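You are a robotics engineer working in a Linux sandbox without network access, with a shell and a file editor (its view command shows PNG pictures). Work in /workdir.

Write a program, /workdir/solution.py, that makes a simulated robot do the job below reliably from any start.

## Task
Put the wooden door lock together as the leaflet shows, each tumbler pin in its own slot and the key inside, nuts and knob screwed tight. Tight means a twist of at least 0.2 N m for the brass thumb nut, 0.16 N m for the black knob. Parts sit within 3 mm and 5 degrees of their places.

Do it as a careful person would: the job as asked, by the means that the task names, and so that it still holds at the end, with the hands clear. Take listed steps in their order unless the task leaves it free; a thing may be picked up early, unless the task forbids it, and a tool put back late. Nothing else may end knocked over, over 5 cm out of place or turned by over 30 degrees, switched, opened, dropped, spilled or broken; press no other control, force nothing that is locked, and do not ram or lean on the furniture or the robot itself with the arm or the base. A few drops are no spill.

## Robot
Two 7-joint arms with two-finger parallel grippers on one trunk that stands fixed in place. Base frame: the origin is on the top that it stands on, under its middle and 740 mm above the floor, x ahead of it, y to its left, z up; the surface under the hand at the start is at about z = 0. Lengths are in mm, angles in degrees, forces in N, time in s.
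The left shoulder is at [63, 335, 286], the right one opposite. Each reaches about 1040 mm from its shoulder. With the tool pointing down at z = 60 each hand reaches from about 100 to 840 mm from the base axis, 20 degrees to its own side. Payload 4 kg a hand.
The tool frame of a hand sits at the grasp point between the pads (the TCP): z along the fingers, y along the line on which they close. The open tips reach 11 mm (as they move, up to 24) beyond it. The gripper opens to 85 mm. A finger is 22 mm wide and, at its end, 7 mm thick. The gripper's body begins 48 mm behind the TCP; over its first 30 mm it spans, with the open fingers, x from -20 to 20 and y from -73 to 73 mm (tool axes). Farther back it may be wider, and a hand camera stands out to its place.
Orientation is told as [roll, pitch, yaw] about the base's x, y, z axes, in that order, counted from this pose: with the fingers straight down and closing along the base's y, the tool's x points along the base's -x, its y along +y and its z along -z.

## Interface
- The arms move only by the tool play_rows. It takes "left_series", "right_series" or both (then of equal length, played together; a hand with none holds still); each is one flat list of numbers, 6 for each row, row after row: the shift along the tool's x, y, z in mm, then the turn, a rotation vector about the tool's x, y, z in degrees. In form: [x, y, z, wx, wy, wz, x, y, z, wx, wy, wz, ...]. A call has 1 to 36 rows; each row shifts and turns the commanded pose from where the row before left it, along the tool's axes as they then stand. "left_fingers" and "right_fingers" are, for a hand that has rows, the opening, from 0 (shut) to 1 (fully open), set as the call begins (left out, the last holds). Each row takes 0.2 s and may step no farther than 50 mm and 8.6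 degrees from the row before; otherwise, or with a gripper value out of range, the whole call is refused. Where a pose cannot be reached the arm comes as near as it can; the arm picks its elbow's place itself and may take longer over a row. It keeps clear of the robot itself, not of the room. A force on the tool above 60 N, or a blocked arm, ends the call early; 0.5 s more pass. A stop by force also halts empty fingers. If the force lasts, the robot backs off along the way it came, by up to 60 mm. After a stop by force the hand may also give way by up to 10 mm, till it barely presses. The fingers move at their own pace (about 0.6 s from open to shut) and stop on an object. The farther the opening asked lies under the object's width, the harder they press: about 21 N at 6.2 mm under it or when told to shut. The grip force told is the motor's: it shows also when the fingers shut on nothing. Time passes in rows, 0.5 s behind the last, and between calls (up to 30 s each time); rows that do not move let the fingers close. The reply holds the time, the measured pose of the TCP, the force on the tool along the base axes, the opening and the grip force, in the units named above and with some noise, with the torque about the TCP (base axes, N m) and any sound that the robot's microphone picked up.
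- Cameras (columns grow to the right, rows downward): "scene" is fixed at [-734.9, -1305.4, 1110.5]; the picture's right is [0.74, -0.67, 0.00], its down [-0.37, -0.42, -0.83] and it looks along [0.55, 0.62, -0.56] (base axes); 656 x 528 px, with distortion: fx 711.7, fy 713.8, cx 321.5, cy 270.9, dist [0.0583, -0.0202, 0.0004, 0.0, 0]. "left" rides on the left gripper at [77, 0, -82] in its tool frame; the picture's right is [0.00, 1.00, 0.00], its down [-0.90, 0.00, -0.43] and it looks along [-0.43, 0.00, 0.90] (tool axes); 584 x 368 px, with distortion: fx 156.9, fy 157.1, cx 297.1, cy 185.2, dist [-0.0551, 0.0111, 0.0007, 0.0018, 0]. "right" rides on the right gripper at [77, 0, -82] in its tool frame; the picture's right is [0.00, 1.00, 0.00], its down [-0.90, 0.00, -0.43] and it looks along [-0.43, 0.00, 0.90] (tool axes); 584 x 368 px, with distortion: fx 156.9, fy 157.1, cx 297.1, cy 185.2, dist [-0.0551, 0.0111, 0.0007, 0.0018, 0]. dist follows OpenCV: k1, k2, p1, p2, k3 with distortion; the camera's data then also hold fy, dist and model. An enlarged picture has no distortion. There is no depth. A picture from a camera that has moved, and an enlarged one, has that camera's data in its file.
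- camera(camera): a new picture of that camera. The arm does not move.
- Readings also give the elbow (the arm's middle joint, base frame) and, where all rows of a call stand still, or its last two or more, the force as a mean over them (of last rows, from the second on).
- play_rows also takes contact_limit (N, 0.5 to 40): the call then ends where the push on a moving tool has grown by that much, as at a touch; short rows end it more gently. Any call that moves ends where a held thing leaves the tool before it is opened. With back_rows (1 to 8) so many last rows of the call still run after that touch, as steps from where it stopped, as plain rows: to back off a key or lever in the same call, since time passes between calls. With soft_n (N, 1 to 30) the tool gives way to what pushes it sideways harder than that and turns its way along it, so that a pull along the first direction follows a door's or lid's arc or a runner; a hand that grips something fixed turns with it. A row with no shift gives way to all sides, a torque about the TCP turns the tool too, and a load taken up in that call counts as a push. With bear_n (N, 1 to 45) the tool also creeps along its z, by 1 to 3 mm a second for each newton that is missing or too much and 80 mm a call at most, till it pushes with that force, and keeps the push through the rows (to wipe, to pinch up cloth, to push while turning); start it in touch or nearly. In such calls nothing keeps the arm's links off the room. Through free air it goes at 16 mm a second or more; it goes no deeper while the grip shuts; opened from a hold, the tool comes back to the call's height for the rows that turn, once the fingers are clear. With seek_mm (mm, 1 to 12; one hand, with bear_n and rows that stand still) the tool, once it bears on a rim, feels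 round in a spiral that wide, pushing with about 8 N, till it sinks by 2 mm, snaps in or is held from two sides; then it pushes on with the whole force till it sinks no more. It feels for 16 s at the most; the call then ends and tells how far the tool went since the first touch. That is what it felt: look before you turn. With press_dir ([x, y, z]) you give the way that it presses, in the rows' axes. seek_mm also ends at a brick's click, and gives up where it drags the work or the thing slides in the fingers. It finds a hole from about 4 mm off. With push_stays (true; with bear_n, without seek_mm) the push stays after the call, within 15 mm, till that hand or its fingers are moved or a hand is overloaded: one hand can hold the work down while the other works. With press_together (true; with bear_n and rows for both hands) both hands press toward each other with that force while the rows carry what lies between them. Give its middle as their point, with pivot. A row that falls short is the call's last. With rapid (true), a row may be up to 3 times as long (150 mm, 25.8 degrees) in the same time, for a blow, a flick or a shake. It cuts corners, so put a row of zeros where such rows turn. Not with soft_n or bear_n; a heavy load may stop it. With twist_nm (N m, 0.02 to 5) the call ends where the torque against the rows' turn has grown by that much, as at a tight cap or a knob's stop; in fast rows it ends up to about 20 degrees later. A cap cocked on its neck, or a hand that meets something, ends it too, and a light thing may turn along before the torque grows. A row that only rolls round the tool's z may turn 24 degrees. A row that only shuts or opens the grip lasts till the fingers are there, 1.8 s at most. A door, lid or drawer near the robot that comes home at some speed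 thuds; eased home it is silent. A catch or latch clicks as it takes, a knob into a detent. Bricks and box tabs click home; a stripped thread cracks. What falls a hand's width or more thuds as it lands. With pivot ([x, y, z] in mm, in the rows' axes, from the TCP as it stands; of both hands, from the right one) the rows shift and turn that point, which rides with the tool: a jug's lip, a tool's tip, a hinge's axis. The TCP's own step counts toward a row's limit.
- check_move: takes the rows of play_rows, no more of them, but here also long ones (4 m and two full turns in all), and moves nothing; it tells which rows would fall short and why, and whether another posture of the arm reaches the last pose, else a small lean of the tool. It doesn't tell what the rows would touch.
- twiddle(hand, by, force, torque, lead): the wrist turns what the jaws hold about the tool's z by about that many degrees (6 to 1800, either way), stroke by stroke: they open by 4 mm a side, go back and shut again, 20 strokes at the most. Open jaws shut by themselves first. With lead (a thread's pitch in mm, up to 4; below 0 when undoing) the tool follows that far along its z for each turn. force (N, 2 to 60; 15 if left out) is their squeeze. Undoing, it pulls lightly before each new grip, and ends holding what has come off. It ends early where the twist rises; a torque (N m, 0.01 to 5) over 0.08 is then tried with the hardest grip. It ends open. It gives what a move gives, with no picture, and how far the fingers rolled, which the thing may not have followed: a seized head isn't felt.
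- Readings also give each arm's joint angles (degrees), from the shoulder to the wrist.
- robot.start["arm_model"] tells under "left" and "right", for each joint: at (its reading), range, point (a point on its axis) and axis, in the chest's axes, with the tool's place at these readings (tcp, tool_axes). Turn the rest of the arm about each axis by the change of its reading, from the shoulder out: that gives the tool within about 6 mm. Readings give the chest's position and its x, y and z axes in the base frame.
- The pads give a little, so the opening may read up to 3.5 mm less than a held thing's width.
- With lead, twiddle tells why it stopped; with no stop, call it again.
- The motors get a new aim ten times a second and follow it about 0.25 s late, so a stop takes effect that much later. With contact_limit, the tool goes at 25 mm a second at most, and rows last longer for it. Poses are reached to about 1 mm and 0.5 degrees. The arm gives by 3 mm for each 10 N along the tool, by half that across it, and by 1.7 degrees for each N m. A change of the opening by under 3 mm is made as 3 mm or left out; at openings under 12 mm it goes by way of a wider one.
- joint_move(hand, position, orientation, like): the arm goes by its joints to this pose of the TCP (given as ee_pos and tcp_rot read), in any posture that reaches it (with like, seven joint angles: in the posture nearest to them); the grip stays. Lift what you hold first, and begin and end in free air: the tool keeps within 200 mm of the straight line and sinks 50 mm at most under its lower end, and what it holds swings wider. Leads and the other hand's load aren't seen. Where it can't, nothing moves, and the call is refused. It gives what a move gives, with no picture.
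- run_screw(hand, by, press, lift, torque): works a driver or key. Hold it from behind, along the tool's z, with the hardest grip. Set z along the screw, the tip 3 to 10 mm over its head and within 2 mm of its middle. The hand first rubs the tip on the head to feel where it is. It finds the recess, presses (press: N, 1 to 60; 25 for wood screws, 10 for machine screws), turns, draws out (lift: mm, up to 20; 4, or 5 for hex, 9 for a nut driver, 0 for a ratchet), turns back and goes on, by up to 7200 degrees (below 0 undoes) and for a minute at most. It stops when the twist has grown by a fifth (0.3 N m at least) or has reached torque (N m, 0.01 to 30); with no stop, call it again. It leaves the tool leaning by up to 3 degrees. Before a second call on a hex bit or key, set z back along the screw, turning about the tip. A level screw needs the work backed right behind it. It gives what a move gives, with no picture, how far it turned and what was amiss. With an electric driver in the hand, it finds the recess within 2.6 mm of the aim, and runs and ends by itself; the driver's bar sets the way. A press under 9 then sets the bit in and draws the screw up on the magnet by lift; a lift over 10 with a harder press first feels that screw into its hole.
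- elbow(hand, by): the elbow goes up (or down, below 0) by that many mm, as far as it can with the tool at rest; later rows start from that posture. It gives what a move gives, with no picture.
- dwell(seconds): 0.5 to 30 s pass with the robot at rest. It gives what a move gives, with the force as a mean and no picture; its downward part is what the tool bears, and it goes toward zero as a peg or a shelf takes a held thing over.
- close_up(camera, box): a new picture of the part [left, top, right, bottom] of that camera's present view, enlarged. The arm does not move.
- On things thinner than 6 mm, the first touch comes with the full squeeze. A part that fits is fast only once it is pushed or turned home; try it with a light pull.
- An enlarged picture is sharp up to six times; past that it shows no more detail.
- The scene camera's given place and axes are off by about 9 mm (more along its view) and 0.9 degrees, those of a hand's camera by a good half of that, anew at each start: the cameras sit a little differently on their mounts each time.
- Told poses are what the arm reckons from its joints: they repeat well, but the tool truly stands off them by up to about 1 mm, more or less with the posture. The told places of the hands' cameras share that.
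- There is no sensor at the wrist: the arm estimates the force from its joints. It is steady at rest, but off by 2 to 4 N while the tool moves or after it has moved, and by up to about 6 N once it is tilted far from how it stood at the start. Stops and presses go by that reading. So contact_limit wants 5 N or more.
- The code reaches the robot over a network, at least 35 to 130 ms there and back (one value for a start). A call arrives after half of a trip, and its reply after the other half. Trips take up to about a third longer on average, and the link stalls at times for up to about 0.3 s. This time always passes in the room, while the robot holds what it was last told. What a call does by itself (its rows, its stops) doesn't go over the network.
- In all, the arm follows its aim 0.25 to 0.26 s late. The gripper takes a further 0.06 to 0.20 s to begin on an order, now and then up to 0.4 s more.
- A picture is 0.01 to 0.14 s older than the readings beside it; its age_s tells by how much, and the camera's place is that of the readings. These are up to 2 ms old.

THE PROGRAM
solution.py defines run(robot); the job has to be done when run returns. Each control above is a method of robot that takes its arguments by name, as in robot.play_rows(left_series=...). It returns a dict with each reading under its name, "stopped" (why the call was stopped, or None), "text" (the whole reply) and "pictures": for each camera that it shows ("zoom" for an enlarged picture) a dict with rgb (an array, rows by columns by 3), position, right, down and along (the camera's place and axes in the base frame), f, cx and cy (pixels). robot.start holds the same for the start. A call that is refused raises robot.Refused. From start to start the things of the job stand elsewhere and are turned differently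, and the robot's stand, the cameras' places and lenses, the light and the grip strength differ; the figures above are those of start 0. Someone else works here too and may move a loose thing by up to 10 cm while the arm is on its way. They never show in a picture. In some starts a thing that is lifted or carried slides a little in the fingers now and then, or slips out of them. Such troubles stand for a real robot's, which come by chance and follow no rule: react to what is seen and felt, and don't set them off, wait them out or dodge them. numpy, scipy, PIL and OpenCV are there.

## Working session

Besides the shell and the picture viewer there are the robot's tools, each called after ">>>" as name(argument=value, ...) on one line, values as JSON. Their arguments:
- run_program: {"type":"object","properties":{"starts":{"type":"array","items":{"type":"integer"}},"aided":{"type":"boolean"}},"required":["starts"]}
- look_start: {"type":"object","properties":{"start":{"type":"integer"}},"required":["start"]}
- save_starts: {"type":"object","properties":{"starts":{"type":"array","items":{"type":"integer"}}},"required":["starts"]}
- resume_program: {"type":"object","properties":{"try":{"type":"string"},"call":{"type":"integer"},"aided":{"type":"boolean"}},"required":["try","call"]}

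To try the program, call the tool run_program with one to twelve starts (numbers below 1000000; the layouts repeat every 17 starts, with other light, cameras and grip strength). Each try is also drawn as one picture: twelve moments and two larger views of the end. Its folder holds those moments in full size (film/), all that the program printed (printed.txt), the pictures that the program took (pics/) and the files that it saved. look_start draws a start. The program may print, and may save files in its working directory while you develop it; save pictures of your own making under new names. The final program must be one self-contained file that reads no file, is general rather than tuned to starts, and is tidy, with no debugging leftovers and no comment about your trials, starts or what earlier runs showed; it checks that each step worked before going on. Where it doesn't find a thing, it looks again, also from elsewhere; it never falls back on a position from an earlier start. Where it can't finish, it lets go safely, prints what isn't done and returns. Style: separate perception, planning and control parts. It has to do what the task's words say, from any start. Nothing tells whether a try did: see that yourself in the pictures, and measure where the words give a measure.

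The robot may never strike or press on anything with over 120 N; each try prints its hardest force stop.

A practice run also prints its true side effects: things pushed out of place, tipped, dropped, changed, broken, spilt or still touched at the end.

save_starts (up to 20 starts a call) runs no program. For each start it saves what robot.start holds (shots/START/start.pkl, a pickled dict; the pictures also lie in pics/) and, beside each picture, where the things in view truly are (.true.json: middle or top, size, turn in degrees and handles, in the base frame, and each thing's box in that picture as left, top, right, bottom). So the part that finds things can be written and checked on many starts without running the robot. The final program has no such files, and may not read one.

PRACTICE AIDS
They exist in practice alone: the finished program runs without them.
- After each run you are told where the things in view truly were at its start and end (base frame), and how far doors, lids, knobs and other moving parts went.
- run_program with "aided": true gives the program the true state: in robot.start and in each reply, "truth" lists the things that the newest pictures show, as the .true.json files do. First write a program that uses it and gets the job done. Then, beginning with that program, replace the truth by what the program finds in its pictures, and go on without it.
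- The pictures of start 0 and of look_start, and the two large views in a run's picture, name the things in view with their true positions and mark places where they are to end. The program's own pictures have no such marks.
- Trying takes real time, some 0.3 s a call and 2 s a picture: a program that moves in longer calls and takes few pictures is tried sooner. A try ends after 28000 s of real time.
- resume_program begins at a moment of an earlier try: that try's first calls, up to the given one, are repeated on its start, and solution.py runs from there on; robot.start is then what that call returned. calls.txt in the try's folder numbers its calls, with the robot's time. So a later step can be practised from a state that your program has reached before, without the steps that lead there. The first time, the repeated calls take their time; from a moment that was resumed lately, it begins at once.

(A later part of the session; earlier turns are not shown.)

```bash
cd /workdir; grep -h HEARD runs/033*/log.txt | cut -c1-150 | sort | uniq -c | sort -rn | head; cat > dev/t_gauge.py <<'E'
import re,glob,sys,numpy as np
np.set_printoptions(precision=2,suppress=True,linewidth=200)
rows=[]
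for f in sorted(glob.glob(f'/workdir/runs/{sys.argv[1]}*/log.txt')):
    felt=[]
    for l in open(f):
        if 'felt' in l: felt.append(np.array(re.findall(r'\[([^]]*)\]',l)[0].split(),float)); grip=float(l.split()[-2])
        if 'GAUGE' in l:
            w=l.split(); tw=float(w[3]); T=felt[-1]-(felt[-1].mean()-tw)
            rows.append((f.split('/')[-2],w[4],float(w[5]),float(w[8]),tw,T,grip))
loose,tight=[],[]
for i,r in enumerate(rows):
    nxt=rows[i+1] if i+1<len(rows) else None; prv=rows[i-1]
    same=lambda o: o and o[0]==r[0] and o[1]==r[1] and o[2]==r[2] and abs(o[3]-r[3])<13
    (tight if same(nxt) or same(prv) else loose).append(r)
for name,stat in dict(mean=np.mean, **{f'win{k}':(lambda T,k=k: np.convolve(T,np.ones(k)/k,'valid').max()) for k in (2,3,4,5,6)}, top4=lambda T:np.sort(T)[-4:].mean()).items():
    L=np.array([stat(r[5]) for r in loose]); 
    W=np.array([stat(r[5]) for r in tight if r[6]<24 and r[1]=='nut']); S=np.array([stat(r[5]) for r in tight if r[6]>40])
    print(name,'loose n',len(L),'%.3f sd %.3f'%(L.mean(),L.std()),np.sort(L)[-3:],'| weak n',len(W),'%.3f sd %.3f'%(W.mean(),W.std()),np.sort(W)[:3],'| strong',S.mean().round(2),S.max().round(2))
E
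python dev/t_gauge.py 033
```

```text
      1   154.6 #50   HEARD heard: thud
mean loose n 36 0.046 sd 0.032 [0.08 0.1  0.15] | weak n 48 0.174 sd 0.028 [0.12 0.13 0.14] | strong 0.3 0.39
win2 loose n 36 0.121 sd 0.046 [0.18 0.21 0.26] | weak n 48 0.331 sd 0.049 [0.25 0.26 0.26] | strong 0.58 0.71
win3 loose n 36 0.103 sd 0.043 [0.16 0.16 0.24] | weak n 48 0.306 sd 0.044 [0.24 0.24 0.25] | strong 0.52 0.66
win4 loose n 36 0.089 sd 0.040 [0.14 0.15 0.22] | weak n 48 0.283 sd 0.047 [0.2  0.22 0.23] | strong 0.49 0.61
win5 loose n 36 0.079 sd 0.041 [0.13 0.14 0.21] | weak n 48 0.262 sd 0.049 [0.16 0.19 0.2 ] | strong 0.45 0.58
win6 loose n 36 0.072 sd 0.041 [0.13 0.13 0.21] | weak n 48 0.243 sd 0.051 [0.15 0.16 0.16] | strong 0.43 0.53
top4 loose n 36 0.116 sd 0.041 [0.17 0.19 0.22] | weak n 48 0.313 sd 0.036 [0.25 0.26 0.26] | strong 0.51 0.61
```

```bash
cd /workdir; ls; wc -l src/*; cat build.sh; grep -n "class Screwing" -A175 src/d_control.py
```

```text
build.sh
dev
pics
runs
shots
solution.py
src
start0
tmp1.py
    93 src/ZZ_debug.py
   394 src/a_models.py
   671 src/b_perception.py
   523 src/c_planning.py
   252 src/d_control.py
   669 src/e_job.py
  2602 total
#!/bin/bash
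# dev build keeps the lines marked DBG; "final" strips them; "fault P" is a dev build that drops parts on purpose
cd /workdir
cat src/[a-z]_*.py src/ZZ_debug.py > dev/prog.py
cat src/[a-z]_*.py | grep -v '#DBG' > dev/final.py
if [ "$1" = final ]; then cp dev/final.py solution.py; elif [ "$1" = dev ]; then cp dev/prog.py solution.py
elif [ "$1" = fault ]; then sed "s/^FAULTS = 0.0/FAULTS = $2/" dev/prog.py > solution.py; fi
166:class Screwing:
167-    """Turns a held part down its stud in strokes, till it is measured to be tight.
168-
169-    Each move leaves the torque reading off by about half of a tight part's twist. So a stop by torque
170-    is only a hint, and the twist is gauged as a mean over many short moves.
171-    `point` is the part's seat, `height` how far it is reckoned to be above it, and `angle` how far
172-    the hand is turned clockwise from the middle of its sweep."""
173-
174-    STOP, STANDING, SAFETY = 0.26, 0.12, 1.25
175-    GAUGE_STEPS, GAUGE_STEP = 12, 4.0
176-
177-    def __init__(self, arm, transfer, point, height):
178-        self.arm, self.transfer, self.point, self.height = arm, transfer, point, height
179-        self.thread, (self.back, self.forth) = transfer.seat.thread, transfer.put.sweep
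180-        self.midway = shift(*point) @ spin(Z, heading(transfer.put.pose)) @ transfer.put.hold
181-        self.angle = 0.0
182-
183-    def carry_out(self):
184-        """Gives the twist that the part bears in the end."""
185-        twists = []
186-        while len(twists) < 6 and (len(twists) < 2 or np.mean(twists) < self.SAFETY * self.thread.twist):
187-            if self.height < -3 * self.thread.pitch:
188-                raise Setback(f"the {self.transfer.part.kind.name} turns without getting tight")
189-            if twists or self.stroke() or self.height < 0:
190-                twist = self.gauge()
191-                twists = twists + [twist] if twist > self.STANDING else []
192-            if not twists:
193-                self.regrip()
194-        return float(np.mean(twists))
195-
196-    def stroke(self):
197-        """Turn to the end of the sweep. Tells whether the hand was stopped on the way."""
198-        sink = np.clip(self.height, 0, self.thread.pitch * (self.forth - self.angle) / 360)
199-        turned, stopped = self.arm.turn(self.point, self.forth - self.angle, sink, twist_nm=self.STOP)
200-        self.angle += turned
201-        self.height -= self.thread.pitch * turned / 360
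202-        note("stroke", round(turned), bool(stopped), self.height)  #DBG
203-        return bool(stopped)
204-
205-    def go_back(self):
206-        """Let go, and return to the start of the sweep."""
207-        arm = self.arm
208-        arm.set_fingers(self.transfer.put.opening)
209-        arm.home_in(lifted(about(self.point, -self.angle) @ self.midway, max(self.height, 0)))
210-        arm.turn(self.point, -self.back - self.angle)
211-        self.angle = -self.back
212-
213-    def regrip(self):
214-        self.go_back()
215-        self.arm.set_fingers(0)
216-        if not self.arm.holds(self.transfer.width):
217-            raise Setback(f"the {self.transfer.part.kind.name} is off its stud")
218-
219-    def felt(self):
220-        """The mean twist that the hand feels as it turns on in short steps."""
221-        twists = []
222-        for _ in range(self.GAUGE_STEPS):
223-            self.angle += self.arm.turn(self.point, self.GAUGE_STEP)[0]
224-            twists.append(self.arm.twist_about(self.point))
225-        note("   felt %.3f sd %.3f" % (np.mean(twists), np.std(twists)), np.array(twists), self.arm.reading("gripper_force"), lean(self.arm.aim))  #DBG
226-        return np.mean(twists)
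227-
228-    @functools.cached_property
229-    def idle(self):
230-        """What the hand feels in such steps with the fingers open."""
231-        twists = []
232-        for _ in range(2):
233-            self.go_back()
234-            twists.append(self.felt())
235-        return np.mean(twists)
236-
237-    def gauge(self):
238-        """The twist with which the part resists. On a tight one the fingers slip, and a loose one turns on."""
239-        idle = self.idle
240-        self.regrip()
241-        twist = self.felt() - idle
242-        if twist <= self.STANDING:
243-            self.height -= self.thread.pitch * self.GAUGE_STEPS * self.GAUGE_STEP / 360
244-        note("GAUGE %.3f" % twist, self.transfer.part.kind.name, self.height, true_yaw(self))  #DBG
245-        return twist
246-
247-
248-def between(start, end, step, turn=8.0):
249-    """Poses along the straight way from start, which is left out, to end."""
250-    twist = to_twist(inv(start) @ end)
251-    count = int(max(1, np.ceil(norm(twist[:3]) / step), np.ceil(norm(twist[3:]) / turn)))
252-    return [start @ from_twist(twist * (i + 1) / count) for i in range(count)]
```

```bash
cd /workdir; cat src/d_control.py | sed -n 1,166p
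```

```text
# ======================================================================================
# Control
# ======================================================================================

class Setback(Exception):
    """A step went wrong in a way that another try may mend."""


class Refusal(Setback):
    """The robot didn't take an order, and nothing has moved."""


def pose_from_reading(position, angles):
    pose = shift(*position)
    pose[:3, :3] = Rotation.from_euler("xyz", angles, degrees=True).as_matrix() @ TOOL_DOWN[:3, :3]
    return pose


class Link:
    """The robot's controls, with its newest readings."""

    def __init__(self, robot):
        self.robot, self.readings = robot, dict(robot.start)

    def call(self, control, **arguments):
        try:
            reply = getattr(self.robot, control)(**arguments)
        except self.robot.Refused as reason:
            raise Refusal(f"{control} was refused: {reason}") from reason
        self.readings.update(reply)
        heard(control, reply)  #DBG
        return reply


class Arm:
    """Moves one arm and its fingers, and takes its pictures.

    Rows count from the pose last commanded, which `aim` keeps; `tool` is the measured pose."""

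    def __init__(self, link, side):
        self.link, self.side = link, side
        self.kinematics = Kinematics(link.readings, side)
        self.camera = Camera(link.robot.start["pictures"][side], self.tool)
        self.aim = self.tool

    def reading(self, name):
        return self.link.readings[f"{self.side}_{name}"]

    @property
    def tool(self):
        return pose_from_reading(self.reading("ee_pos"), self.reading("tcp_rot"))

    @property
    def joints(self):
        return np.array(self.reading("joint angles"), float)

    @property
    def opening(self):
        return float(np.clip(self.reading("grip_width"), 0, 85))

    def picture(self, points=None):
        """The full view, or a close-up of the points."""
        if points is None:
            data = self.link.call("camera", camera=self.side)["pictures"][self.side]
        else:
            box = self.camera.box_around(self.tool, points)
            data = self.link.call("close_up", camera=self.side, box=box)["pictures"]["zoom"]
        return Picture(data, self.camera, place_of(self.tool), self.opening)

    def swing_to(self, joints, tool=None):
        """Go by the joints to a posture. Tells whether the robot took the order."""
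        tool = self.kinematics.forward(joints) if tool is None else tool
        angles = Rotation.from_matrix((tool @ TOOL_DOWN)[:3, :3]).as_euler("xyz", degrees=True)
        try:
            reply = self.link.call("joint_move", hand=self.side, position=place_of(tool).tolist(),
                                   orientation=angles.tolist(), like=joints.tolist())
        except Refusal:
            note("  REFUSED", self.joints, joints, sys.exc_info()[1])  #DBG
            return False
        self.aim = self.tool if reply["stopped"] else tool
        if reply["stopped"]:
            raise Setback(f"the {self.side} arm was stopped: {reply['stopped']}")
        return True

    def play(self, poses, opening=None, **limits):
        """Pass through the poses, a row for each. Gives the reason of a stop, or None."""
        if opening is not None:
            limits[f"{self.side}_fingers"] = float(np.clip(opening / 85, 0, 1))
        for first in range(0, len(poses), 36):
            chunk = [self.aim] + poses[first:first + 36]
            rows = [to_twist(inv(a) @ b) for a, b in zip(chunk, chunk[1:])]
            reply = self.link.call("play_rows", **{f"{self.side}_series": np.round(rows, 4).ravel().tolist()}, **limits)
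            self.aim = chunk[-1]
            if reply["stopped"] or limits.get("twist_nm"): note("  play", self.side, reply["stopped"], self.reading("wrist_force"), self.reading("ft_torque"), self.opening)  #DBG
            if reply["stopped"]:
                self.aim = self.tool
                if "on the row's line" in reply["stopped"]:
                    line = np.concatenate([between(a, b, 0.1, 0.1) for a, b in zip(chunk, chunk[1:])])
                    self.aim = line[norm(line[:, :3, 3] - place_of(self.tool), axis=1).argmin()]
                return reply["stopped"]
        return None

    def move(self, target, step=40.0):
        """Go straight to a pose through free air, and settle there. An arm stretched far is given time."""
        for _ in range(4):
            stopped = self.play(between(self.aim, target, step) + [target])
            if not stopped:
                return
            if "blocked" not in stopped or self.kinematics.stretch(self.tool) < FAR_STRETCH:
                break
        raise Setback(f"the {self.side} arm was stopped: {stopped}")

    def home_in(self, target):
        """Like move, but by the readings, should the commanded pose have been lost track of."""
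        self.move(target)
        if norm(place_of(self.tool) - place_of(target)) > 1.3:
            note("  home_in", show(inv(target) @ self.tool))  #DBG
            self.aim = self.tool
            self.move(target)

    def feel(self, target, step=5.0, force=6.0):
        """Go slowly towards a pose. Tells whether something was in the way."""
        stopped = self.play(between(self.aim, target, step) + [target], contact_limit=force)
        if stopped and "left the tool" in stopped:
            raise Setback(f"the {self.side} hand has lost what it held")
        return bool(stopped)

    def seek(self, width=3.0, force=8.0):
        """Bear down on a rim and feel round till what is held sinks in."""
        reply = self.link.call("play_rows", **{f"{self.side}_series": [0.0] * 12}, bear_n=force, seek_mm=width,
                               press_dir=(-self.aim[2, :3]).tolist())
        note("  seek", reply["stopped"], show(shift(*place_of(self.tool) - place_of(self.aim))), self.reading("wrist_force"), [l for l in reply["text"].split("\n") if ":" not in l[:22] or "seek" in l][:3])  #DBG
        self.aim = self.tool

    def set_fingers(self, opening):
        self.play([self.aim], opening)

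    def open_wide(self):
        if self.opening < 80:
            self.set_fingers(85)

    def holds(self, width):
        return -5.0 < self.opening - width < 2.0

    def turn(self, point, angle, sink=0.0, **limits):
        """Turn clockwise about the upright through a point, sinking meanwhile.

        Gives how far the tool turned, and the reason of a stop or None."""
        start = self.aim
        if lean(start) < 0.05 and norm(place_of(start)[:2] - point[:2]) < 0.05:
            shares = spaced(0, 1, 23.9 / abs(angle))[1:]
            stopped = self.play([start @ shift(0, 0, sink * k) @ spin(Z, angle * k) for k in shares], **limits)
        else:
            shares = spaced(0, 1, 8.5 / abs(angle))[1:]
            stopped = self.play([lifted(about(point, -angle * k) @ start, -sink * k) for k in shares], **limits)
        return angle / 2 + wrap(heading(start @ inv(self.tool)) - angle / 2), stopped

    def twist_about(self, point):
        """The twist in N m that the tool feels against a clockwise turn about the upright through a point."""
        lever = (place_of(self.tool) - point) / 1000
        return self.reading("ft_torque")[2] + np.cross(lever, self.reading("wrist_force"))[2]


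class Screwing:
```

```bash
cd /workdir; cat src/e_job.py
```

```text
# ======================================================================================
# The job
# ======================================================================================

class Workshop:
    """What is known of the bench, and how the arms get about in it."""

    def __init__(self, robot):
        self.link = Link(robot)
        _LINK[:] = [self.link]  #DBG
        self.arms = {side: Arm(self.link, side) for side in ("left", "right")}
        self.parts = [Part(seat.kind) for kind in KINDS.values() for seat in SEATS if seat.kind is kind]
        self.lock = self.leaflet = None
        self.parks, self.bench, self.misses = {}, [], []

    def other(self, arm):
        return next(other for other in self.arms.values() if other is not arm)

    def bodies(self, but=None):
        """The lock and the parts whose places are known."""
        parts = [(part.kind.shape, part.pose) for part in self.parts if part.pose is not None and part is not but]
        return [(LOCK, self.lock)] + parts

    def fixtures(self):
        """The leaflet and the wall behind it."""
        if self.leaflet is None:
            return []
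        wall = carry(inv(self.lock), place_of(self.leaflet))[1] + LEAFLET_DEPTH
        return [(LEAFLET, self.leaflet), (Shape(boxes=[(-3e3, 3e3, wall, 3e3, 0, 3e3)]), self.lock)]

    def covers(self, but=None):
        """All that may hide something from a camera."""
        return self.bodies(but) + self.fixtures() + TRUNK

    def room(self, arm, but=None, parked=True):
        """An arm's room, with the other arm parked, or else as it stands."""
        other = self.other(arm)
        body = other.kinematics.body(self.parks[other] if parked else other.joints)
        return Room(arm.kinematics, self.bodies(but) + self.fixtures(), body, self.misses)

    def loose(self):
        """The parts that aren't in yet and whose places are known."""
        return [part for part in self.parts if part.pose is not None and not part.seat]

    def neighbours(self, part):
        """The loose parts that lie close to one."""
        return [other for other in self.loose()
                if other is not part and is_near(part.kind, part.pose, other.kind.shape, other.pose)]

    def is_threaded(self, kind, pose):
        return any(on_stud(seat, pose, self.lock) for seat in SEATS if seat.kind is kind)

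    def in_the_way(self, seat):
        """The parts to be taken off before a seat is filled, the topmost first: strays, and those of later steps."""
        def rank(part):
            return STEPS[part.kind.name], carry(part.pose, part.kind.shape.middle)[2]

        strays = [part for part in self.loose()
                  if not on_bench(part.kind, part.pose) and not self.is_threaded(part.kind, part.pose)]
        later = [part for part in self.parts if part.seat and part.seat.step > seat.step]
        return sorted(strays + later, key=rank, reverse=True)

    def note_place(self, part, pose):
        part.pose = shift(*place_of(pose)) if self.is_threaded(part.kind, pose) else settled(part.kind, pose)
        if on_bench(part.kind, part.pose):
            self.bench.append(carry(part.pose, part.kind.shape.corners)[:, :2])

    def put_in(self, part, seat):
        part.pose, part.seat = self.lock @ seat.pose, seat

    def free_places(self, part, landing):
        """Poses on bare bench where a part could be set down as in `landing`: roomy ones near the lock first.

        The bench is known to reach to all that stands on it, and to be bare as far as the kit lies."""
        feet = [arm.kinematics.shoulder for arm in self.arms.values()] + list(carry(self.lock, LOCK.corners))
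        feet += [] if self.leaflet is None else list(carry(self.leaflet, [(-210, 0, 0), (210, 0, 0)]))
        bench, things, places = Delaunay(np.concatenate(self.bench + [np.array(feet)[:, :2]])), self.covers(part), []
        spots = grid(np.arange(-560, 421 - part.kind.shape.radius, 35), np.arange(-250, 271, 35), [0])
        spots = carry(self.lock, sorted(spots, key=norm))
        yaws = [0] if part.kind.turns == ROUND and lean(landing) < 25 else range(0, 360, 45)
        for spot, yaw in itertools.product(spots[bench.find_simplex(spots[:, :2]) >= 0], yaws):
            pose = shift(*spot) @ spin(Z, heading(self.lock) + yaw) @ landing
            points = carry(pose, part.kind.shape.skin)
            if (bench.find_simplex(points[:, :2]) >= 0).all() and (gap := clearance(points, things, 70, -np.inf)) >= 20:
                places.append((gap // 35, pose))
        return [pose for _, pose in sorted(places, key=lambda place: -place[0])]

    def travel(self, arm, joints, tool=None, load=None):
        """Take the arm to a posture along a clear way. `tool` is the exact pose to end in."""
        if tool is not None:
            joints = arm.kinematics.follow(joints, tool)
        for _ in range(3):
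            for way in Router(self.room(arm, parked=False), arm.joints, joints, arm.opening, load).ways():
                stops = [(stop, None) for stop in way[:-1]] + [(way[-1], tool)]
                if len(way) > 2: note("  way", len(way))  #DBG
                reached = len(list(itertools.takewhile(lambda stop: arm.swing_to(*stop), stops)))
                if reached == len(stops):
                    return
                if reached:
                    break
        raise Setback(f"the {arm.side} arm finds no clear way")

    def is_parked(self, arm):
        return np.abs(arm.joints - self.parks[arm])[:6].max() < 8

    def park(self, arm):
        if not self.is_parked(arm):
            self.travel(arm, np.r_[self.parks[arm][:6], np.clip(arm.joints[6], -100, 100)])

    def send(self, arm, joints, tool=None):
        """Get the other arm out of the way, and this one to a posture."""
        self.park(self.other(arm))
        self.travel(arm, joints, tool)


class Scout:
    """Takes the cameras about to find the lock and its parts."""

    SURVEYS = ((0, 0, 0), (-110, -70, 0), (110, 70, 0))

    def __init__(self, shop):
        self.shop, self.arm = shop, None

    def get_bearings(self):
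        """Find the lock and the leaflet roughly, and choose where each arm is out of the way."""
        shop = self.shop
        for _ in range(4):
            pictures = [arm.picture() for arm in shop.arms.values()]
            rough = [find_lock([picture]) for picture in pictures]
            seen = best_of(find_lock([arm.picture(surroundings(LOCK, seen.pose, 40))])
                           for arm, seen in zip(shop.arms.values(), rough) if seen.support)
            note("lock", seen.support and show(seen.pose), seen.support)  #DBG
            if seen.support > LIKELY:
                shop.lock = levelled(seen.pose)
                shop.leaflet = find_leaflet(pictures, shop.lock)
            if shop.leaflet is not None:
                break
            for arm in shop.arms.values():
                arm.move(lifted(arm.aim @ spin(Z, -np.sign(arm.joints[6] * arm.kinematics.sign) * 60), 25))
        if shop.lock is None:
            raise Setback("the lock's base is nowhere to be seen")
        for arm in shop.arms.values():
            shop.parks[arm] = shop.room(arm, parked=False).parking(carry(shop.lock, LOCK.corners))

    def calibrate(self, arm):
        """Measure where the camera sits on the hand, by looking at the lock from several sides."""
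        shop, views, middle = self.shop, [], carry(self.shop.lock, LOCK.middle)
        wrists = np.sign(arm.joints[6]) * np.array([135, 45, -45, -135, -90, 0, 90])
        for wrist, (distance, aside) in zip(wrists, itertools.cycle(((290, 90), (240, -90), (290, -90), (240, 90)))):
            self.take_stand(middle, distance, [arm], lambda joints, _: abs(joints[6] - wrist) / 3, aside)
            picture = arm.picture(surroundings(LOCK, shop.lock))
            seen = find_lock([picture])
            seen = fit(LOCK, seen.pose, [picture], UNBOUND) if seen.support else seen
            note("view", seen.support)  #DBG
            if seen.support > SURE:
                views.append((picture, seen.pose))
            if len(views) == 4:
                break
        if len(views) < 2:
            raise Setback(f"the {arm.side} camera can't make out the lock")
        arm.camera.mount, shop.lock = solve_mount(arm.camera, views)
        note("MOUNT", show(inv(arm.camera.told_mount) @ arm.camera.mount), show(shop.lock))  #DBG

    def stands(self, target, distance, arms, dislike=lambda joints, eye: 0.0, aside=0.0):
        """Where a camera sees the target from, as (cost, arm, posture)."""
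        return [(cost + 6 * self.shop.is_parked(arm), arm, joints) for arm in arms
                for cost, joints in self.shop.room(arm).viewpoints(target, distance, arm.joints, dislike, aside)]

    def take_stand(self, target, distance, arms=None, *wishes):
        """Bring a camera to where it sees the target. Its arm is then the scout's arm."""
        options = self.stands(target, distance, arms or self.shop.arms.values(), *wishes)
        if not options:
            raise Setback("no camera gets a view of the place")
        _, self.arm, joints = min(options, key=lambda option: option[0])
        self.shop.send(self.arm, joints)
        self.arm.open_wide()

    def look_over(self, spots, half, distance):
        """Close-ups of squares of the bench around the spots."""
        pictures, spots, arms = [], list(spots), self.shop.arms.values()
        square = grid([-half, 0, half], [-half, 0, half], [0]) @ self.shop.lock[:3, :3].T
        while options := [(*option, i) for i, spot in enumerate(spots) for option in self.stands(spot, distance, arms)]:
            _, arm, joints, i = min(options, key=lambda option: option[0])
            self.shop.send(arm, joints)
            arm.open_wide()
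            view = View(arm.camera, arm.tool, arm.opening)
            seen = [k for k, spot in enumerate(spots) if k == i or (
                norm(spot[:2] - view.eye[:2, 3]) < 0.75 * distance and view.shows(spot + 0.9 * square).all())]
            pictures += [arm.picture(spots[k] + square) for k in seen]
            spots = [spot for k, spot in enumerate(spots) if k not in seen]
        return pictures

    def survey(self, offset=SURVEYS[0], first=False):
        """Look over the whole bench for the parts whose places aren't known. At first they are all upright."""
        shop = self.shop
        pictures = self.look_over(carry(shop.lock, grid([-560, -280, 0, 290], [-110, 180], [0]) + offset), 175, 400)
        if first and shop.leaflet is not None:
            shop.leaflet = sight_leaflet(shop.leaflet, pictures)
        plan = PlanView(pictures, shop.lock, (-720, -300), (470, 400), 2.0, shop.covers())
        keep("stock", pictures, lock=shop.lock, leaflet=shop.leaflet, low=(-720, -300), high=(470, 400))  #DBG
        for part in shop.parts if first else ():
            seen = best_of(find_parts(part.kind, plan, shop.bodies(), [UPRIGHT], 10))
            note("stock", part.kind.name, seen.support and show(seen.pose), seen.support)  #DBG
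            if seen.support > SURE:
                shop.note_place(part, seen.pose)
        for part in [part for part in shop.parts if part.pose is None]:
            leads = find_parts(part.kind, plan, shop.bodies(), part.kind.rests[:1 if first else None], 20)
            for lead in distinct(leads, 60, 180)[:4]:
                if part.pose is None:
                    self.hunt(part, place_of(lead.pose), reach=70, distance=220, least=LIKELY)

    def scan(self, arm, part, place, reach):
        """A plan of close-ups that would show a part within reach of a place, from where the arm stands."""
        radius, centre = part.kind.shape.radius, shift(*place[:2])
        half, view = reach + radius, View(arm.camera, arm.tool, arm.opening)
        count = int(np.ceil(half / max(110, 2 * radius)))
        steps = (2 * np.arange(count) + 1 - count) * half / count
        tile = grid([-1, 0, 1], [-1, 0, 1], [0, 0.3]) * (half / count + 10)
        tiles = [carry(centre, tile + offset) for offset in grid(steps, steps, [0])]
        pictures = [arm.picture(tile[view.shows(tile)]) for tile in tiles if view.shows(tile).sum() > 5]
        keep("wide", pictures, kind=part.kind.name, place=place, reach=reach, others=[(s.boxes, s.drums, p) for s, p in self.shop.covers(part)])  #DBG
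        cell = 1.5 if radius < 30 else 2.0
        return PlanView(pictures, centre, (-half, -half), (half, half), cell, self.shop.covers(part))

    def search_bench(self, arm, part, plan):
        """Sightings of a part in close-ups of the spots where a plan seems to show it on the bench."""
        kind, sightings = part.kind, []
        for lead in distinct(find_parts(kind, plan, self.shop.bodies(part), kind.rests, 4), 5, 25)[:4]:
            picture = arm.picture(surroundings(kind.shape, lead.pose, 20))
            seen = sight_loose(kind, lead.pose, picture, plan.covers)
            match = tint_match(kind, seen.pose, picture, bench_colour([plan]))
            sightings.append(Sighting(seen.pose, seen.support * match))
            note("lead", kind.name, show(lead.pose), lead.support, "->", show(seen.pose), seen.support, sightings[-1].support)  #DBG
            keep("lead", [picture], kind=kind.name, guess=lead.pose, pose=seen.pose)  #DBG
            if best_at_rest(kind, sightings).support > CLEAR:
                break
        return sightings

    def search_jointly(self, part, plans, leads, place, reach):
        """The best sighting of a part that may lie on other things, in the plans from several stands and a close-up."""
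        kind, covers, stands, sightings = part.kind, plans[0].covers, [plan.pictures for plan in plans], []
        for lead in distinct(find_anyhow(kind, stands, place, reach + kind.shape.radius, covers, leads), 5, 25)[:3]:
            picture = self.arm.picture(surroundings(kind.shape, lead.pose, 15))
            seen = sight_jointly(kind, lead.pose, [picture, *itertools.chain(*stands[:-1])], covers)
            match = tint_match(kind, seen.pose, picture, bench_colour(plans))
            sightings.append(Sighting(seen.pose, seen.support * (0.6 + 0.4 * match)))
            note("perch", kind.name, show(lead.pose), lead.support, "->", show(seen.pose), seen.support, match)  #DBG
            keep("perch", [picture], kind=kind.name, guess=lead.pose, pose=seen.pose)  #DBG
            if sightings[-1].support > BEYOND_DOUBT:
                break
        return best_of(sightings)

    def search_round(self, part, hint, place, reach, distance, least=0.0):
        """The best sighting of a part at a hinted pose or around a place, from up to three sides.

        One side will do for a part that is clearly as hinted or on the bench, or if no lead has the `least` support."""
        def nearness(_, eye):
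            return sum(max(0.0, 110 - norm((eye - place_of(plan.pictures[0].eye))[:2])) / 3 for plan in plans)

        plans, leads = [], []
        for _ in range(3):
            with contextlib.suppress(Setback):
< truncated lines 265-356 >
... @ seen.pose), seen.support)  #DBG
        keep("lockfit", [picture], guess=shop.lock, pose=seen.pose, covers=[(s.boxes, s.drums, p) for s, p in covers])  #DBG
        return seen.pose if seen.support > LIKELY else shop.lock

    def check_seated(self, arm, part, seat, lock):
        """Look at a part in a seat. Gives how far it is off, or None if it isn't seen there."""
        goal = lock @ seat.pose
        picture = arm.picture(surroundings(part.kind.shape, goal))
        seen = sight_seated(seat, goal, picture, self.shop.bodies(part))
        note("CHECK", part.kind.name, show(inv(goal) @ seen.pose), seen.support)  #DBG
        keep("check", [picture], kind=part.kind.name, guess=goal, pose=seen.pose)  #DBG
        return seat_error(part.kind, seen.pose, goal) if seen.support > LIKELY else None

    def review(self):
        """Look over the parts that are in and in sight. Those that are found elsewhere count as loose again."""
        shop, middle = self.shop, carry(self.shop.lock, (0, 0, 45))
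        self.take_stand(middle, 240)
        arm = self.arm
        view, lock, doubtful = View(arm.camera, arm.tool, arm.opening), self.check_lock(arm, middle), []
        for part in [part for part in shop.parts if part.seat]:
            if view.shows(carry(part.pose, part.kind.shape.core + 2 * Z), shop.bodies(part)).mean() > 0.15:
                error = self.check_seated(arm, part, part.seat, lock)
                doubtful += [part] * (error is None or not in_seat(error))
        for part in doubtful:
            seat, part.seat = part.seat, None
            self.hunt(part, place_of(part.pose), reach=60, distance=230)
            if part.pose is None or in_place(seat, part.pose, shop.lock):
                shop.put_in(part, seat)


class Handling:
    """One transfer of a part, from the hand's coming to its leaving."""

    def __init__(self, shop, scout, transfer):
        self.shop, self.scout, self.transfer = shop, scout, transfer
        self.arm, self.part, self.seat = shop.arms[transfer.side], transfer.part, transfer.seat
        self.held = None
        self.opening = transfer.pick.opening

    def carry_out(self):
        if not self.take():
            return
        if self.transfer.put is None:
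            self.leave_squared()
        elif not self.arm.holds(self.transfer.width):
            raise Setback(f"the fingers didn't close on the {self.part.kind.name}")
        elif self.seat is None:
            self.carry_over()
            self.set_down(self.transfer.put)
        elif on_stud(self.seat, self.part.pose, self.shop.lock):
            self.finish(self.shop.lock, again=True)
        else:
            self.carry_over()
            self.finish(self.insert())

    def take(self):
        """Close the fingers on the part. Tells whether it still lay as planned."""
        arm, part, pick = self.arm, self.part, self.transfer.pick
        on_part = inv(part.pose) @ pick.pose @ pick.hold
        planned = part.pose @ on_part
        self.shop.send(arm, pick.posture, above(planned, pick.rise))
        arm.set_fingers(pick.opening)
        self.scout.check_resting(arm, part)
        tool = part.pose @ self.unturned(on_part, planned)
        if not alike(tool, planned, 6, 6):
            return False
        arm.move(above(tool, min(LAST_STRETCH, pick.rise)))
        if arm.feel(tool):
            raise Setback(f"the fingers met something on their way to the {part.kind.name}")
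        seen = self.scout.glance(arm, part, part.pose)
        if seen.support < LIKELY or not alike(UPRIGHT, seat_error(part.kind, seen.pose, part.pose), 4, 5):
            raise Setback(f"the {part.kind.name} has been moved")
        arm.set_fingers(0)
        note("gripped", arm.opening, arm.reading("gripper_force"))  #DBG
        return True

    def leave_squared(self):
        """Let go of a part that the fingers have only turned into line, and see how it lies."""
        self.part.pose = self.transfer.pick.pose
        self.let_go(self.transfer.pick)
        self.scout.check_resting(self.arm, self.part)

    def unturned(self, on_part, planned):
        """The tool's pose on the part, for the turn of the part that is nearest to the plan."""
        turns = range(0, 360, 2) if self.part.kind.turns == ROUND else self.part.kind.turns
        return max((spin(Z, turn) @ on_part for turn in turns), key=lambda pose: np.trace(
            (inv(planned) @ self.part.pose @ pose)[:3, :3]))

    def load(self):
        """Points of the held part in the tool's frame, or None."""
        return None if self.held is None else carry(self.held, self.part.kind.shape.skin)

    def rise(self, height):
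        arm = self.arm
        arm.move(self.shop.room(arm, self.part).way_up(arm.aim, height, arm.opening, self.load()), 20)

    def carry_over(self):
        arm, pick = self.arm, self.transfer.pick
        self.held, self.part.pose = inv(pick.hold), None
        self.rise(pick.rise)
        self.held = self.scout.check_held(arm, self.part, self.held)
        inject(self)  #DBG
        self.bring(self.transfer.put)

    def bring(self, access):
        """Carry the part over the place where it is to go."""
        hover = lifted(access.pose @ inv(self.held), access.rise)
        self.shop.travel(self.arm, access.posture, hover, self.load())

    def let_go(self, access):
        arm, self.held, self.opening = self.arm, None, access.opening
        arm.move(lifted(arm.aim, max(0.0, arm.tool[2, 3] - arm.aim[2, 3])))
        arm.set_fingers(access.opening)
        hold = arm.aim
        arm.move(above(hold, 14), 5)
        if lean(hold @ spin(X, 90)) < 85:
            arm.move(above(hold, LAST_STRETCH), 5)
        arm.move(above(hold, access.rise), 20)

    def set_down(self, access):
        arm = self.arm
        self.held = self.scout.check_held(arm, self.part, self.held)
        tool = access.pose @ inv(self.held)
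        if arm.feel(lifted(tool, 5)) and arm.tool[2, 3] > tool[2, 3] + 7:
            raise Setback(f"something is in the way of the {self.part.kind.name}")
        arm.feel(lifted(tool, -2), 1.5)
        self.let_go(access)
        self.shop.note_place(self.part, fallen(self.part.kind, access.pose))
        self.scout.check_resting(arm, self.part)

    def insert(self):
        """Lower the held part into its seat, or onto its stud. Gives the lock's pose as this arm reckons."""
        arm, part, seat, scout = self.arm, self.part, self.seat, self.scout
        local = inv(self.shop.lock) @ self.transfer.put.pose
        depth = seat.rim - local[2, 3]

        def error():
            return inv(lock @ local) @ arm.tool @ self.held

        def is_in():
            return error()[2, 3] < (depth - 2.5 if seat.thread else 1.5) and lean(error()) < 3

        for nudge in ((0, 0), (0, 0), (0.6, 0.6), (-0.6, -0.6), (0.6, -0.6), (-0.6, 0.6)):
            for height in (depth + 4, depth + 3):
                self.held = scout.check_held(arm, part, self.held)
                point = place_of(arm.tool) * (1, 1, 0) + seat.rim * Z
                lock = scout.check_lock(arm, point, [(part.kind.shape, arm.tool @ self.held)])
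                tool = lock @ shift(*nudge) @ local @ inv(self.held)
                note("off", show(error()))  #DBG
                arm.move(lifted(tool, height), 15)
            touched = arm.feel(lifted(tool, 4), 2.5) or arm.feel(lifted(tool, -2), 1.5)
            note("down", touched, show(error()), arm.reading("wrist_force"))  #DBG
            if seat.thread and touched and not is_in():
                arm.seek()
            self.held = scout.check_held(arm, part, self.held, self.shop.bodies())
            note("seated", show(error()))  #DBG
            if is_in():
                return lock
            arm.move(lifted(arm.aim, depth + 12 - error()[2, 3]), 10)
        raise Setback(f"the {part.kind.name} doesn't go in")

    def screw(self, point):
        """Screw the part down to its seat at this point."""
        self.held, self.opening = None, self.transfer.put.opening
        twist = Screwing(self.arm, self.transfer, point, self.part.pose[2, 3] - point[2]).carry_out()
        verdict = "tight" if twist >= self.seat.thread.twist else "only as tight as the fingers get it"
        print(f"The {self.part.kind.name} is {verdict}: {twist:.2f} N m.")

    def finish(self, lock, again=False):
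        """Screw the part tight if it has a thread, let go of it and see that it sits.

        A screwed part that seems to stand a little high is left to be turned again, but only once."""
        part, seat = self.part, self.seat
        if seat.thread:
            part.pose = part.pose if self.held is None else self.arm.tool @ self.held
            lock = shift(*(place_of(part.pose) - place_of(lock @ seat.pose))[:2]) @ lock
            self.screw(place_of(lock @ seat.pose))
        self.let_go(self.transfer.put)
        part.pose = lock @ seat.pose
        error = self.scout.check_seated(self.arm, part, seat, lock)
        if error is None or not (seat.thread or in_seat(error)):
            raise Setback(f"the {part.kind.name} doesn't sit")
        if seat.thread and error[2, 3] > (2.6 if again else 1.2):
            part.pose = lifted(part.pose, error[2, 3])
        else:
            self.shop.put_in(part, seat)

    def back_out(self):
        """After a setback: put down what is still held, get the hand clear, and look for the part."""
        arm, part = self.arm, self.part
        if self.held is not None:
            arm.set_fingers(0)
            if arm.holds(self.transfer.width):
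                self.put_back()
        place = place_of(arm.tool if part.pose is None else part.pose)
        arm.set_fingers(max(self.opening, arm.opening))
        if arm.aim[2, 3] < 110:
            arm.move(above(arm.aim, 15), 5)
        self.rise(max(5.0, 125 - arm.aim[2, 3]))
        self.scout.recover(part, place)

    def put_back(self):
        """Set the part down where it came from or, failing that, right where the hand is."""
        arm = self.arm
        with contextlib.suppress(Setback):
            self.rise(np.clip(CLEAR_OF_STUDS - carry(arm.aim, self.load())[:, 2].min(), 1, 60))
            self.bring(self.transfer.pick)
        if arm.holds(self.transfer.width):
            arm.feel(lifted(arm.aim, -carry(arm.aim, self.load())[:, 2].min() - 2))
        self.held = None


class Job:
    """The leaflet's steps, one after another."""

    TRIES, DEAD_END = 20, 5
    REVIEWED_STEPS = (3, 4)

    def __init__(self, robot):
        self.shop = Workshop(robot)
        self.scout = Scout(self.shop)
        self.review_due = False

    def empty_seats(self):
        return [seat for seat in SEATS if not any(part.seat is seat for part in self.shop.parts)]

    def choose(self, parts, ways):
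        """The best transfer of any of the parts, by the first of the planner's ways that yields one. Or None."""
        shop, planners = self.shop, []
        joints = {side: arm.joints for side, arm in shop.arms.items()}
        for part in parts:
            rooms = {side: shop.room(arm, part) for side, arm in shop.arms.items()}
            seat = next(seat for seat in self.empty_seats() if seat.kind is part.kind)
            planners.append(Planner(rooms, joints, part, seat, shop.lock, shop.free_places))
        return next(filter(None, (cheapest(map(way, planners)) for way in ways)), None)

    def plan(self, seat):
        """The next transfer towards filling a seat, or None if the work has to be looked at anew."""
        shop, parts = self.shop, self.scout.find(seat)
        for part in parts:
            if in_place(seat, part.pose, shop.lock):
                return shop.put_in(part, seat)
        if in_the_way := shop.in_the_way(seat):
            parts, ways = in_the_way[:1], [Planner.relay, Planner.righting]
            parts[0].seat = None
        elif self.review_due:
            self.review_due = False
            return self.scout.review()
        elif threaded := [part for part in parts if on_stud(seat, part.pose, shop.lock)]:
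            parts, ways = threaded, [Planner.resumed]
        else:
            ways = [Planner.direct, Planner.relay, Planner.skewed, Planner.righting]
        transfer = self.choose(parts, ways) or self.choose(shop.neighbours(parts[0]), [Planner.righting])
        if transfer is None:
            shop.misses.clear()
            self.scout.recover(parts[0], place_of(parts[0].pose))
            raise Setback(f"no hand gets at the {parts[0].kind.name}")
        return transfer

    def advance(self, seat):
        transfer = self.plan(seat)
        if transfer:
            note("PLAN", transfer.part.kind.name, transfer.side, "relay" * (transfer.seat is None), "tilt", lean(transfer.pick.pose @ transfer.pick.hold), transfer.put and (round(lean(transfer.put.pose @ transfer.put.hold)), round(lean(transfer.put.pose)), transfer.put.opening, transfer.put.sweep), transfer.cost, transfer.pick.opening)  #DBG
            handling = Handling(self.shop, self.scout, transfer)
            try:
                handling.carry_out()
            except Setback as setback:
                note("SETBACK", setback, show(handling.arm.tool), handling.arm.opening)  #DBG
                print(f"Trying again: {setback}.")
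                save_state(self.shop, handling)  #DBG
                self.shop.misses.append(transfer.pick.pose @ transfer.pick.hold)
                self.review_due |= transfer.part.pose is None and not seat.thread and seat is not SEATS[0]
                handling.back_out()

    def prepare(self):
        self.scout.get_bearings()
        for arm in self.shop.arms.values():
            self.scout.calibrate(arm)
        self.scout.survey(first=True)

    def assemble(self):
        tries = Counter()
        while seats := self.empty_seats():
            seat = seats[0]
            tries[id(seat)] += 1
            if tries[id(seat)] > self.TRIES:
                raise Setback(f"the {seat.kind.name} won't go in its place")
            save_state(self.shop)  #DBG
            try:
                self.advance(seat)
                step_done = all(other.step > seat.step for other in self.empty_seats())
                self.review_due |= step_done and seat.step in self.REVIEWED_STEPS
            except Setback as setback:
                tries[id(seat)] += self.DEAD_END
                note("SETBACK outer", setback)  #DBG
                print(f"Trying again: {setback}.")

    def withdraw(self):
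        """Get both hands clear of the work."""
        for arm in self.shop.parks:
            with contextlib.suppress(Setback):
                self.shop.park(arm)


def run(robot):
    job = Job(robot)
    try:
        job.prepare()
        job.assemble()
        print("The lock is together.")
    except Setback as setback:
        note("FAILED", setback)  #DBG
        print(f"Given up: {setback}. Not in place: {', '.join(seat.kind.name for seat in job.empty_seats())}.")
    job.withdraw()
```

```bash
cd /workdir; cat dev/t_gauge.py; cat src/ZZ_debug.py; ls runs | tail -20
```

```text
import re,glob,sys,numpy as np
np.set_printoptions(precision=2,suppress=True,linewidth=200)
rows=[]
for f in sorted(glob.glob(f'/workdir/runs/{sys.argv[1]}*/log.txt')):
    felt=[]
    for l in open(f):
        if 'felt' in l: felt.append(np.array(re.findall(r'\[([^]]*)\]',l)[0].split(),float)); grip=float(l.split()[-2])
        if 'GAUGE' in l:
            w=l.split(); tw=float(w[3]); T=felt[-1]-(felt[-1].mean()-tw)
            rows.append((f.split('/')[-2],w[4],float(w[5]),float(w[8]),tw,T,grip))
loose,tight=[],[]
for i,r in enumerate(rows):
    nxt=rows[i+1] if i+1<len(rows) else None; prv=rows[i-1]
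    same=lambda o: o and o[0]==r[0] and o[1]==r[1] and o[2]==r[2] and abs(o[3]-r[3])<13
    (tight if same(nxt) or same(prv) else loose).append(r)
for name,stat in dict(mean=np.mean, **{f'win{k}':(lambda T,k=k: np.convolve(T,np.ones(k)/k,'valid').max()) for k in (2,3,4,5,6)}, top4=lambda T:np.sort(T)[-4:].mean()).items():
    L=np.array([stat(r[5]) for r in loose]); 
    W=np.array([stat(r[5]) for r in tight if r[6]<24 and r[1]=='nut']); S=np.array([stat(r[5]) for r in tight if r[6]>40])
    print(name,'loose n',len(L),'%.3f sd %.3f'%(L.mean(),L.std()),np.sort(L)[-3:],'| weak n',len(W),'%.3f sd %.3f'%(W.mean(),W.std()),np.sort(W)[:3],'| strong',S.mean().round(2),S.max().round(2))


import pickle, time, os, sys
np.set_printoptions(suppress=True, precision=2, linewidth=200)
_LINK = []
def note(*a):
    t = _LINK[0].readings["time_s"] if _LINK else 0
    with open("log.txt", "a") as f:
        print(f"{t:7.1f} #{_CALLS[0]}", *[np.round(x, 2) if isinstance(x, (float, np.floating)) else x for x in a], file=f)
def pack(p):
    return dict(rgb=p.rgb, f=p.lens.focal[0], cx=p.lens.centre[0], cy=p.lens.centre[1], tool=p.tool, mount=p.camera.mount, opening=p.opening)
def unpack(d):
    cam = Camera.__new__(Camera); cam.mount = d["mount"]; cam.told_mount = d["mount"]; cam.lens = Lens(d)
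    e = d["tool"] @ d["mount"]
    return Picture(dict(d, position=e[:3, 3], right=e[:3, 0], down=e[:3, 1], along=e[:3, 2]), cam, d["tool"][:3, 3], d.get("opening", 85))
_N = [0]
def keep(name, pictures, **more):
    _N[0] += 1
    os.makedirs("k", exist_ok=True)
    pickle.dump(dict(more, pictures=[pack(p) for p in pictures], truth=_LINK[0].readings.get("truth")), open(f"k/{_N[0]:03d}_{name}.pkl", "wb"))
    note("kept", f"{_N[0]:03d}_{name}")
def show(pose):
    t = to_twist(pose)
    return "[%.2f %.2f %.2f | %.2f %.2f %.2f]" % tuple(t)

_CALLS = [0]
def heard(control, reply):
    _CALLS[0] += 1
    for line in reply.get("text", "").split("\n"):
        if any(w in line.lower() for w in ("sound", "heard", "thud", "click", "crack")):
            note("  HEARD", line)

def save_state(shop, handling=None):
    os.makedirs("st", exist_ok=True)
    start = {k: v for k, v in shop.link.robot.start.items() if k != "pictures"}
    start["pictures"] = {s: dict(shop.link.robot.start["pictures"][s], rgb=np.zeros((368, 584, 0), np.uint8)) for s in shop.arms}
    d = dict(start=start, readings={k: v for k, v in shop.link.readings.items() if k != "pictures"}, lock=shop.lock, leaflet=shop.leaflet, bench=shop.bench, parks={a.side: j for a, j in shop.parks.items()},
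             mounts={s: a.camera.mount for s, a in shop.arms.items()}, aims={s: a.aim for s, a in shop.arms.items()},
             parts=[(p.pose, next((i for i, s in enumerate(SEATS) if s is p.seat), None)) for p in shop.parts], calls=_CALLS[0])
    if handling:
        T = handling.transfer
        d["handling"] = (T.side, shop.parts.index(T.part), T.width, tuple(T.pick), tuple(T.put), next((i for i, s in enumerate(SEATS) if s is T.seat), None), handling.held, handling.opening)
    pickle.dump(d, open(f"st/{_CALLS[0]:04d}{'h' if handling else ''}.pkl", "wb"))

def load_state(robot, d):
    class Proxy:
        start = d["start"]
        def __getattr__(self, name): return getattr(robot, name)
    job = Job(Proxy()); shop = job.shop
    shop.link.readings.update(d["readings"]); _CALLS[0] = d["calls"]
    shop.lock, shop.leaflet, shop.bench = d["lock"], d["leaflet"], d["bench"]
    for s, a in shop.arms.items():
        shop.parks[a], a.camera.mount, a.aim = d["parks"][s], d["mounts"][s], d["aims"][s]
    for p, (pose, i) in zip(shop.parts, d["parts"]):
        p.pose, p.seat = pose, None if i is None else SEATS[i]
    handling = None
    if "handling" in d:
        side, k, width, pick, put, i, held, opening = d["handling"]
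        handling = Handling(shop, job.scout, Transfer(0, side, shop.parts[k], width, Access(*pick), Access(*put), None if i is None else SEATS[i]))
        handling.held, handling.opening = held, opening
    return job, handling

FAULTS = 0.0
_RNG = np.random.default_rng()
_DROPS = Counter()
def inject(h):
    """Practice only: let the part fall somewhere along its way."""
    name = h.part.kind.name
    if h.seat is None or _DROPS[name] >= (2 if name == "nut" else 1) or _RNG.random() > FAULTS:
        return
    _DROPS[name] += 1
    arm, put = h.arm, h.transfer.put
    router = Router(h.shop.room(arm, parked=False), arm.joints, put.posture, arm.opening, h.load())
    way = [arm.joints] + next(router.ways())
    at = _RNG.uniform(0.35, 1.0) * (len(way) - 1); i = min(int(at), len(way) - 2)
    for stop in way[1:i + 1] + [way[i] + (at - i) * (way[i + 1] - way[i])]:
        arm.swing_to(stop)
    tilted = lifted(arm.aim, _RNG.uniform(5, 40)) @ spin(_RNG.normal(size=3) * (1, 1, 0), 9.0 if h.part.kind.shape.radius < 60 else 3.0)
    if router.room.hand_clearance(tilted, 60, h.load()) > 8 and arm.kinematics.stretch(tilted) < 700:
        arm.move(tilted)
    arm.set_fingers(min(85, h.transfer.width + 8)); arm.set_fingers(0)
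    raise Setback("INJECTED drop")

def true_of(kind, place):
    word = {"front board": "front board", "bar": "sliding bar", "key": "key", "nut": "nut", "knob": "knob"}.get(kind.name, kind.name.replace(" pin", " tumbler"))
    T = [t for t in _LINK[0].readings.get("truth") or [] if word in t["name"]]
    T = sorted(T, key=lambda t: norm(np.array(t["centre"][:2]) - place[:2]))[:1]
    return [{k: v for k, v in t.items() if k not in ("name", "box", "size", "handles", "boxes")} for t in T]

def true_yaw(s):
    if "truth" not in _LINK[0].robot.start: return ""
    T = [t for t in _LINK[0].call("camera", camera=s.arm.side).get("truth") or [] if ("nut" in t["name"] or "knob" in t["name"]) and norm(np.array(t["centre"][:2]) - s.point[:2]) < 6]
    return "true yaw %s z %s" % (T[0]["yaw"], T[0]["centre"][2]) if T else "unseen"
028_start61
029_start68
029_start69
029_start70
029_start71
029_start72
029_start73
029_start74
029_start75
029_start76
029_start77
029_start78
029_start79
030_start73
031_start73
032_start73
033_start0
033_start38
033_start61
033_start73
```

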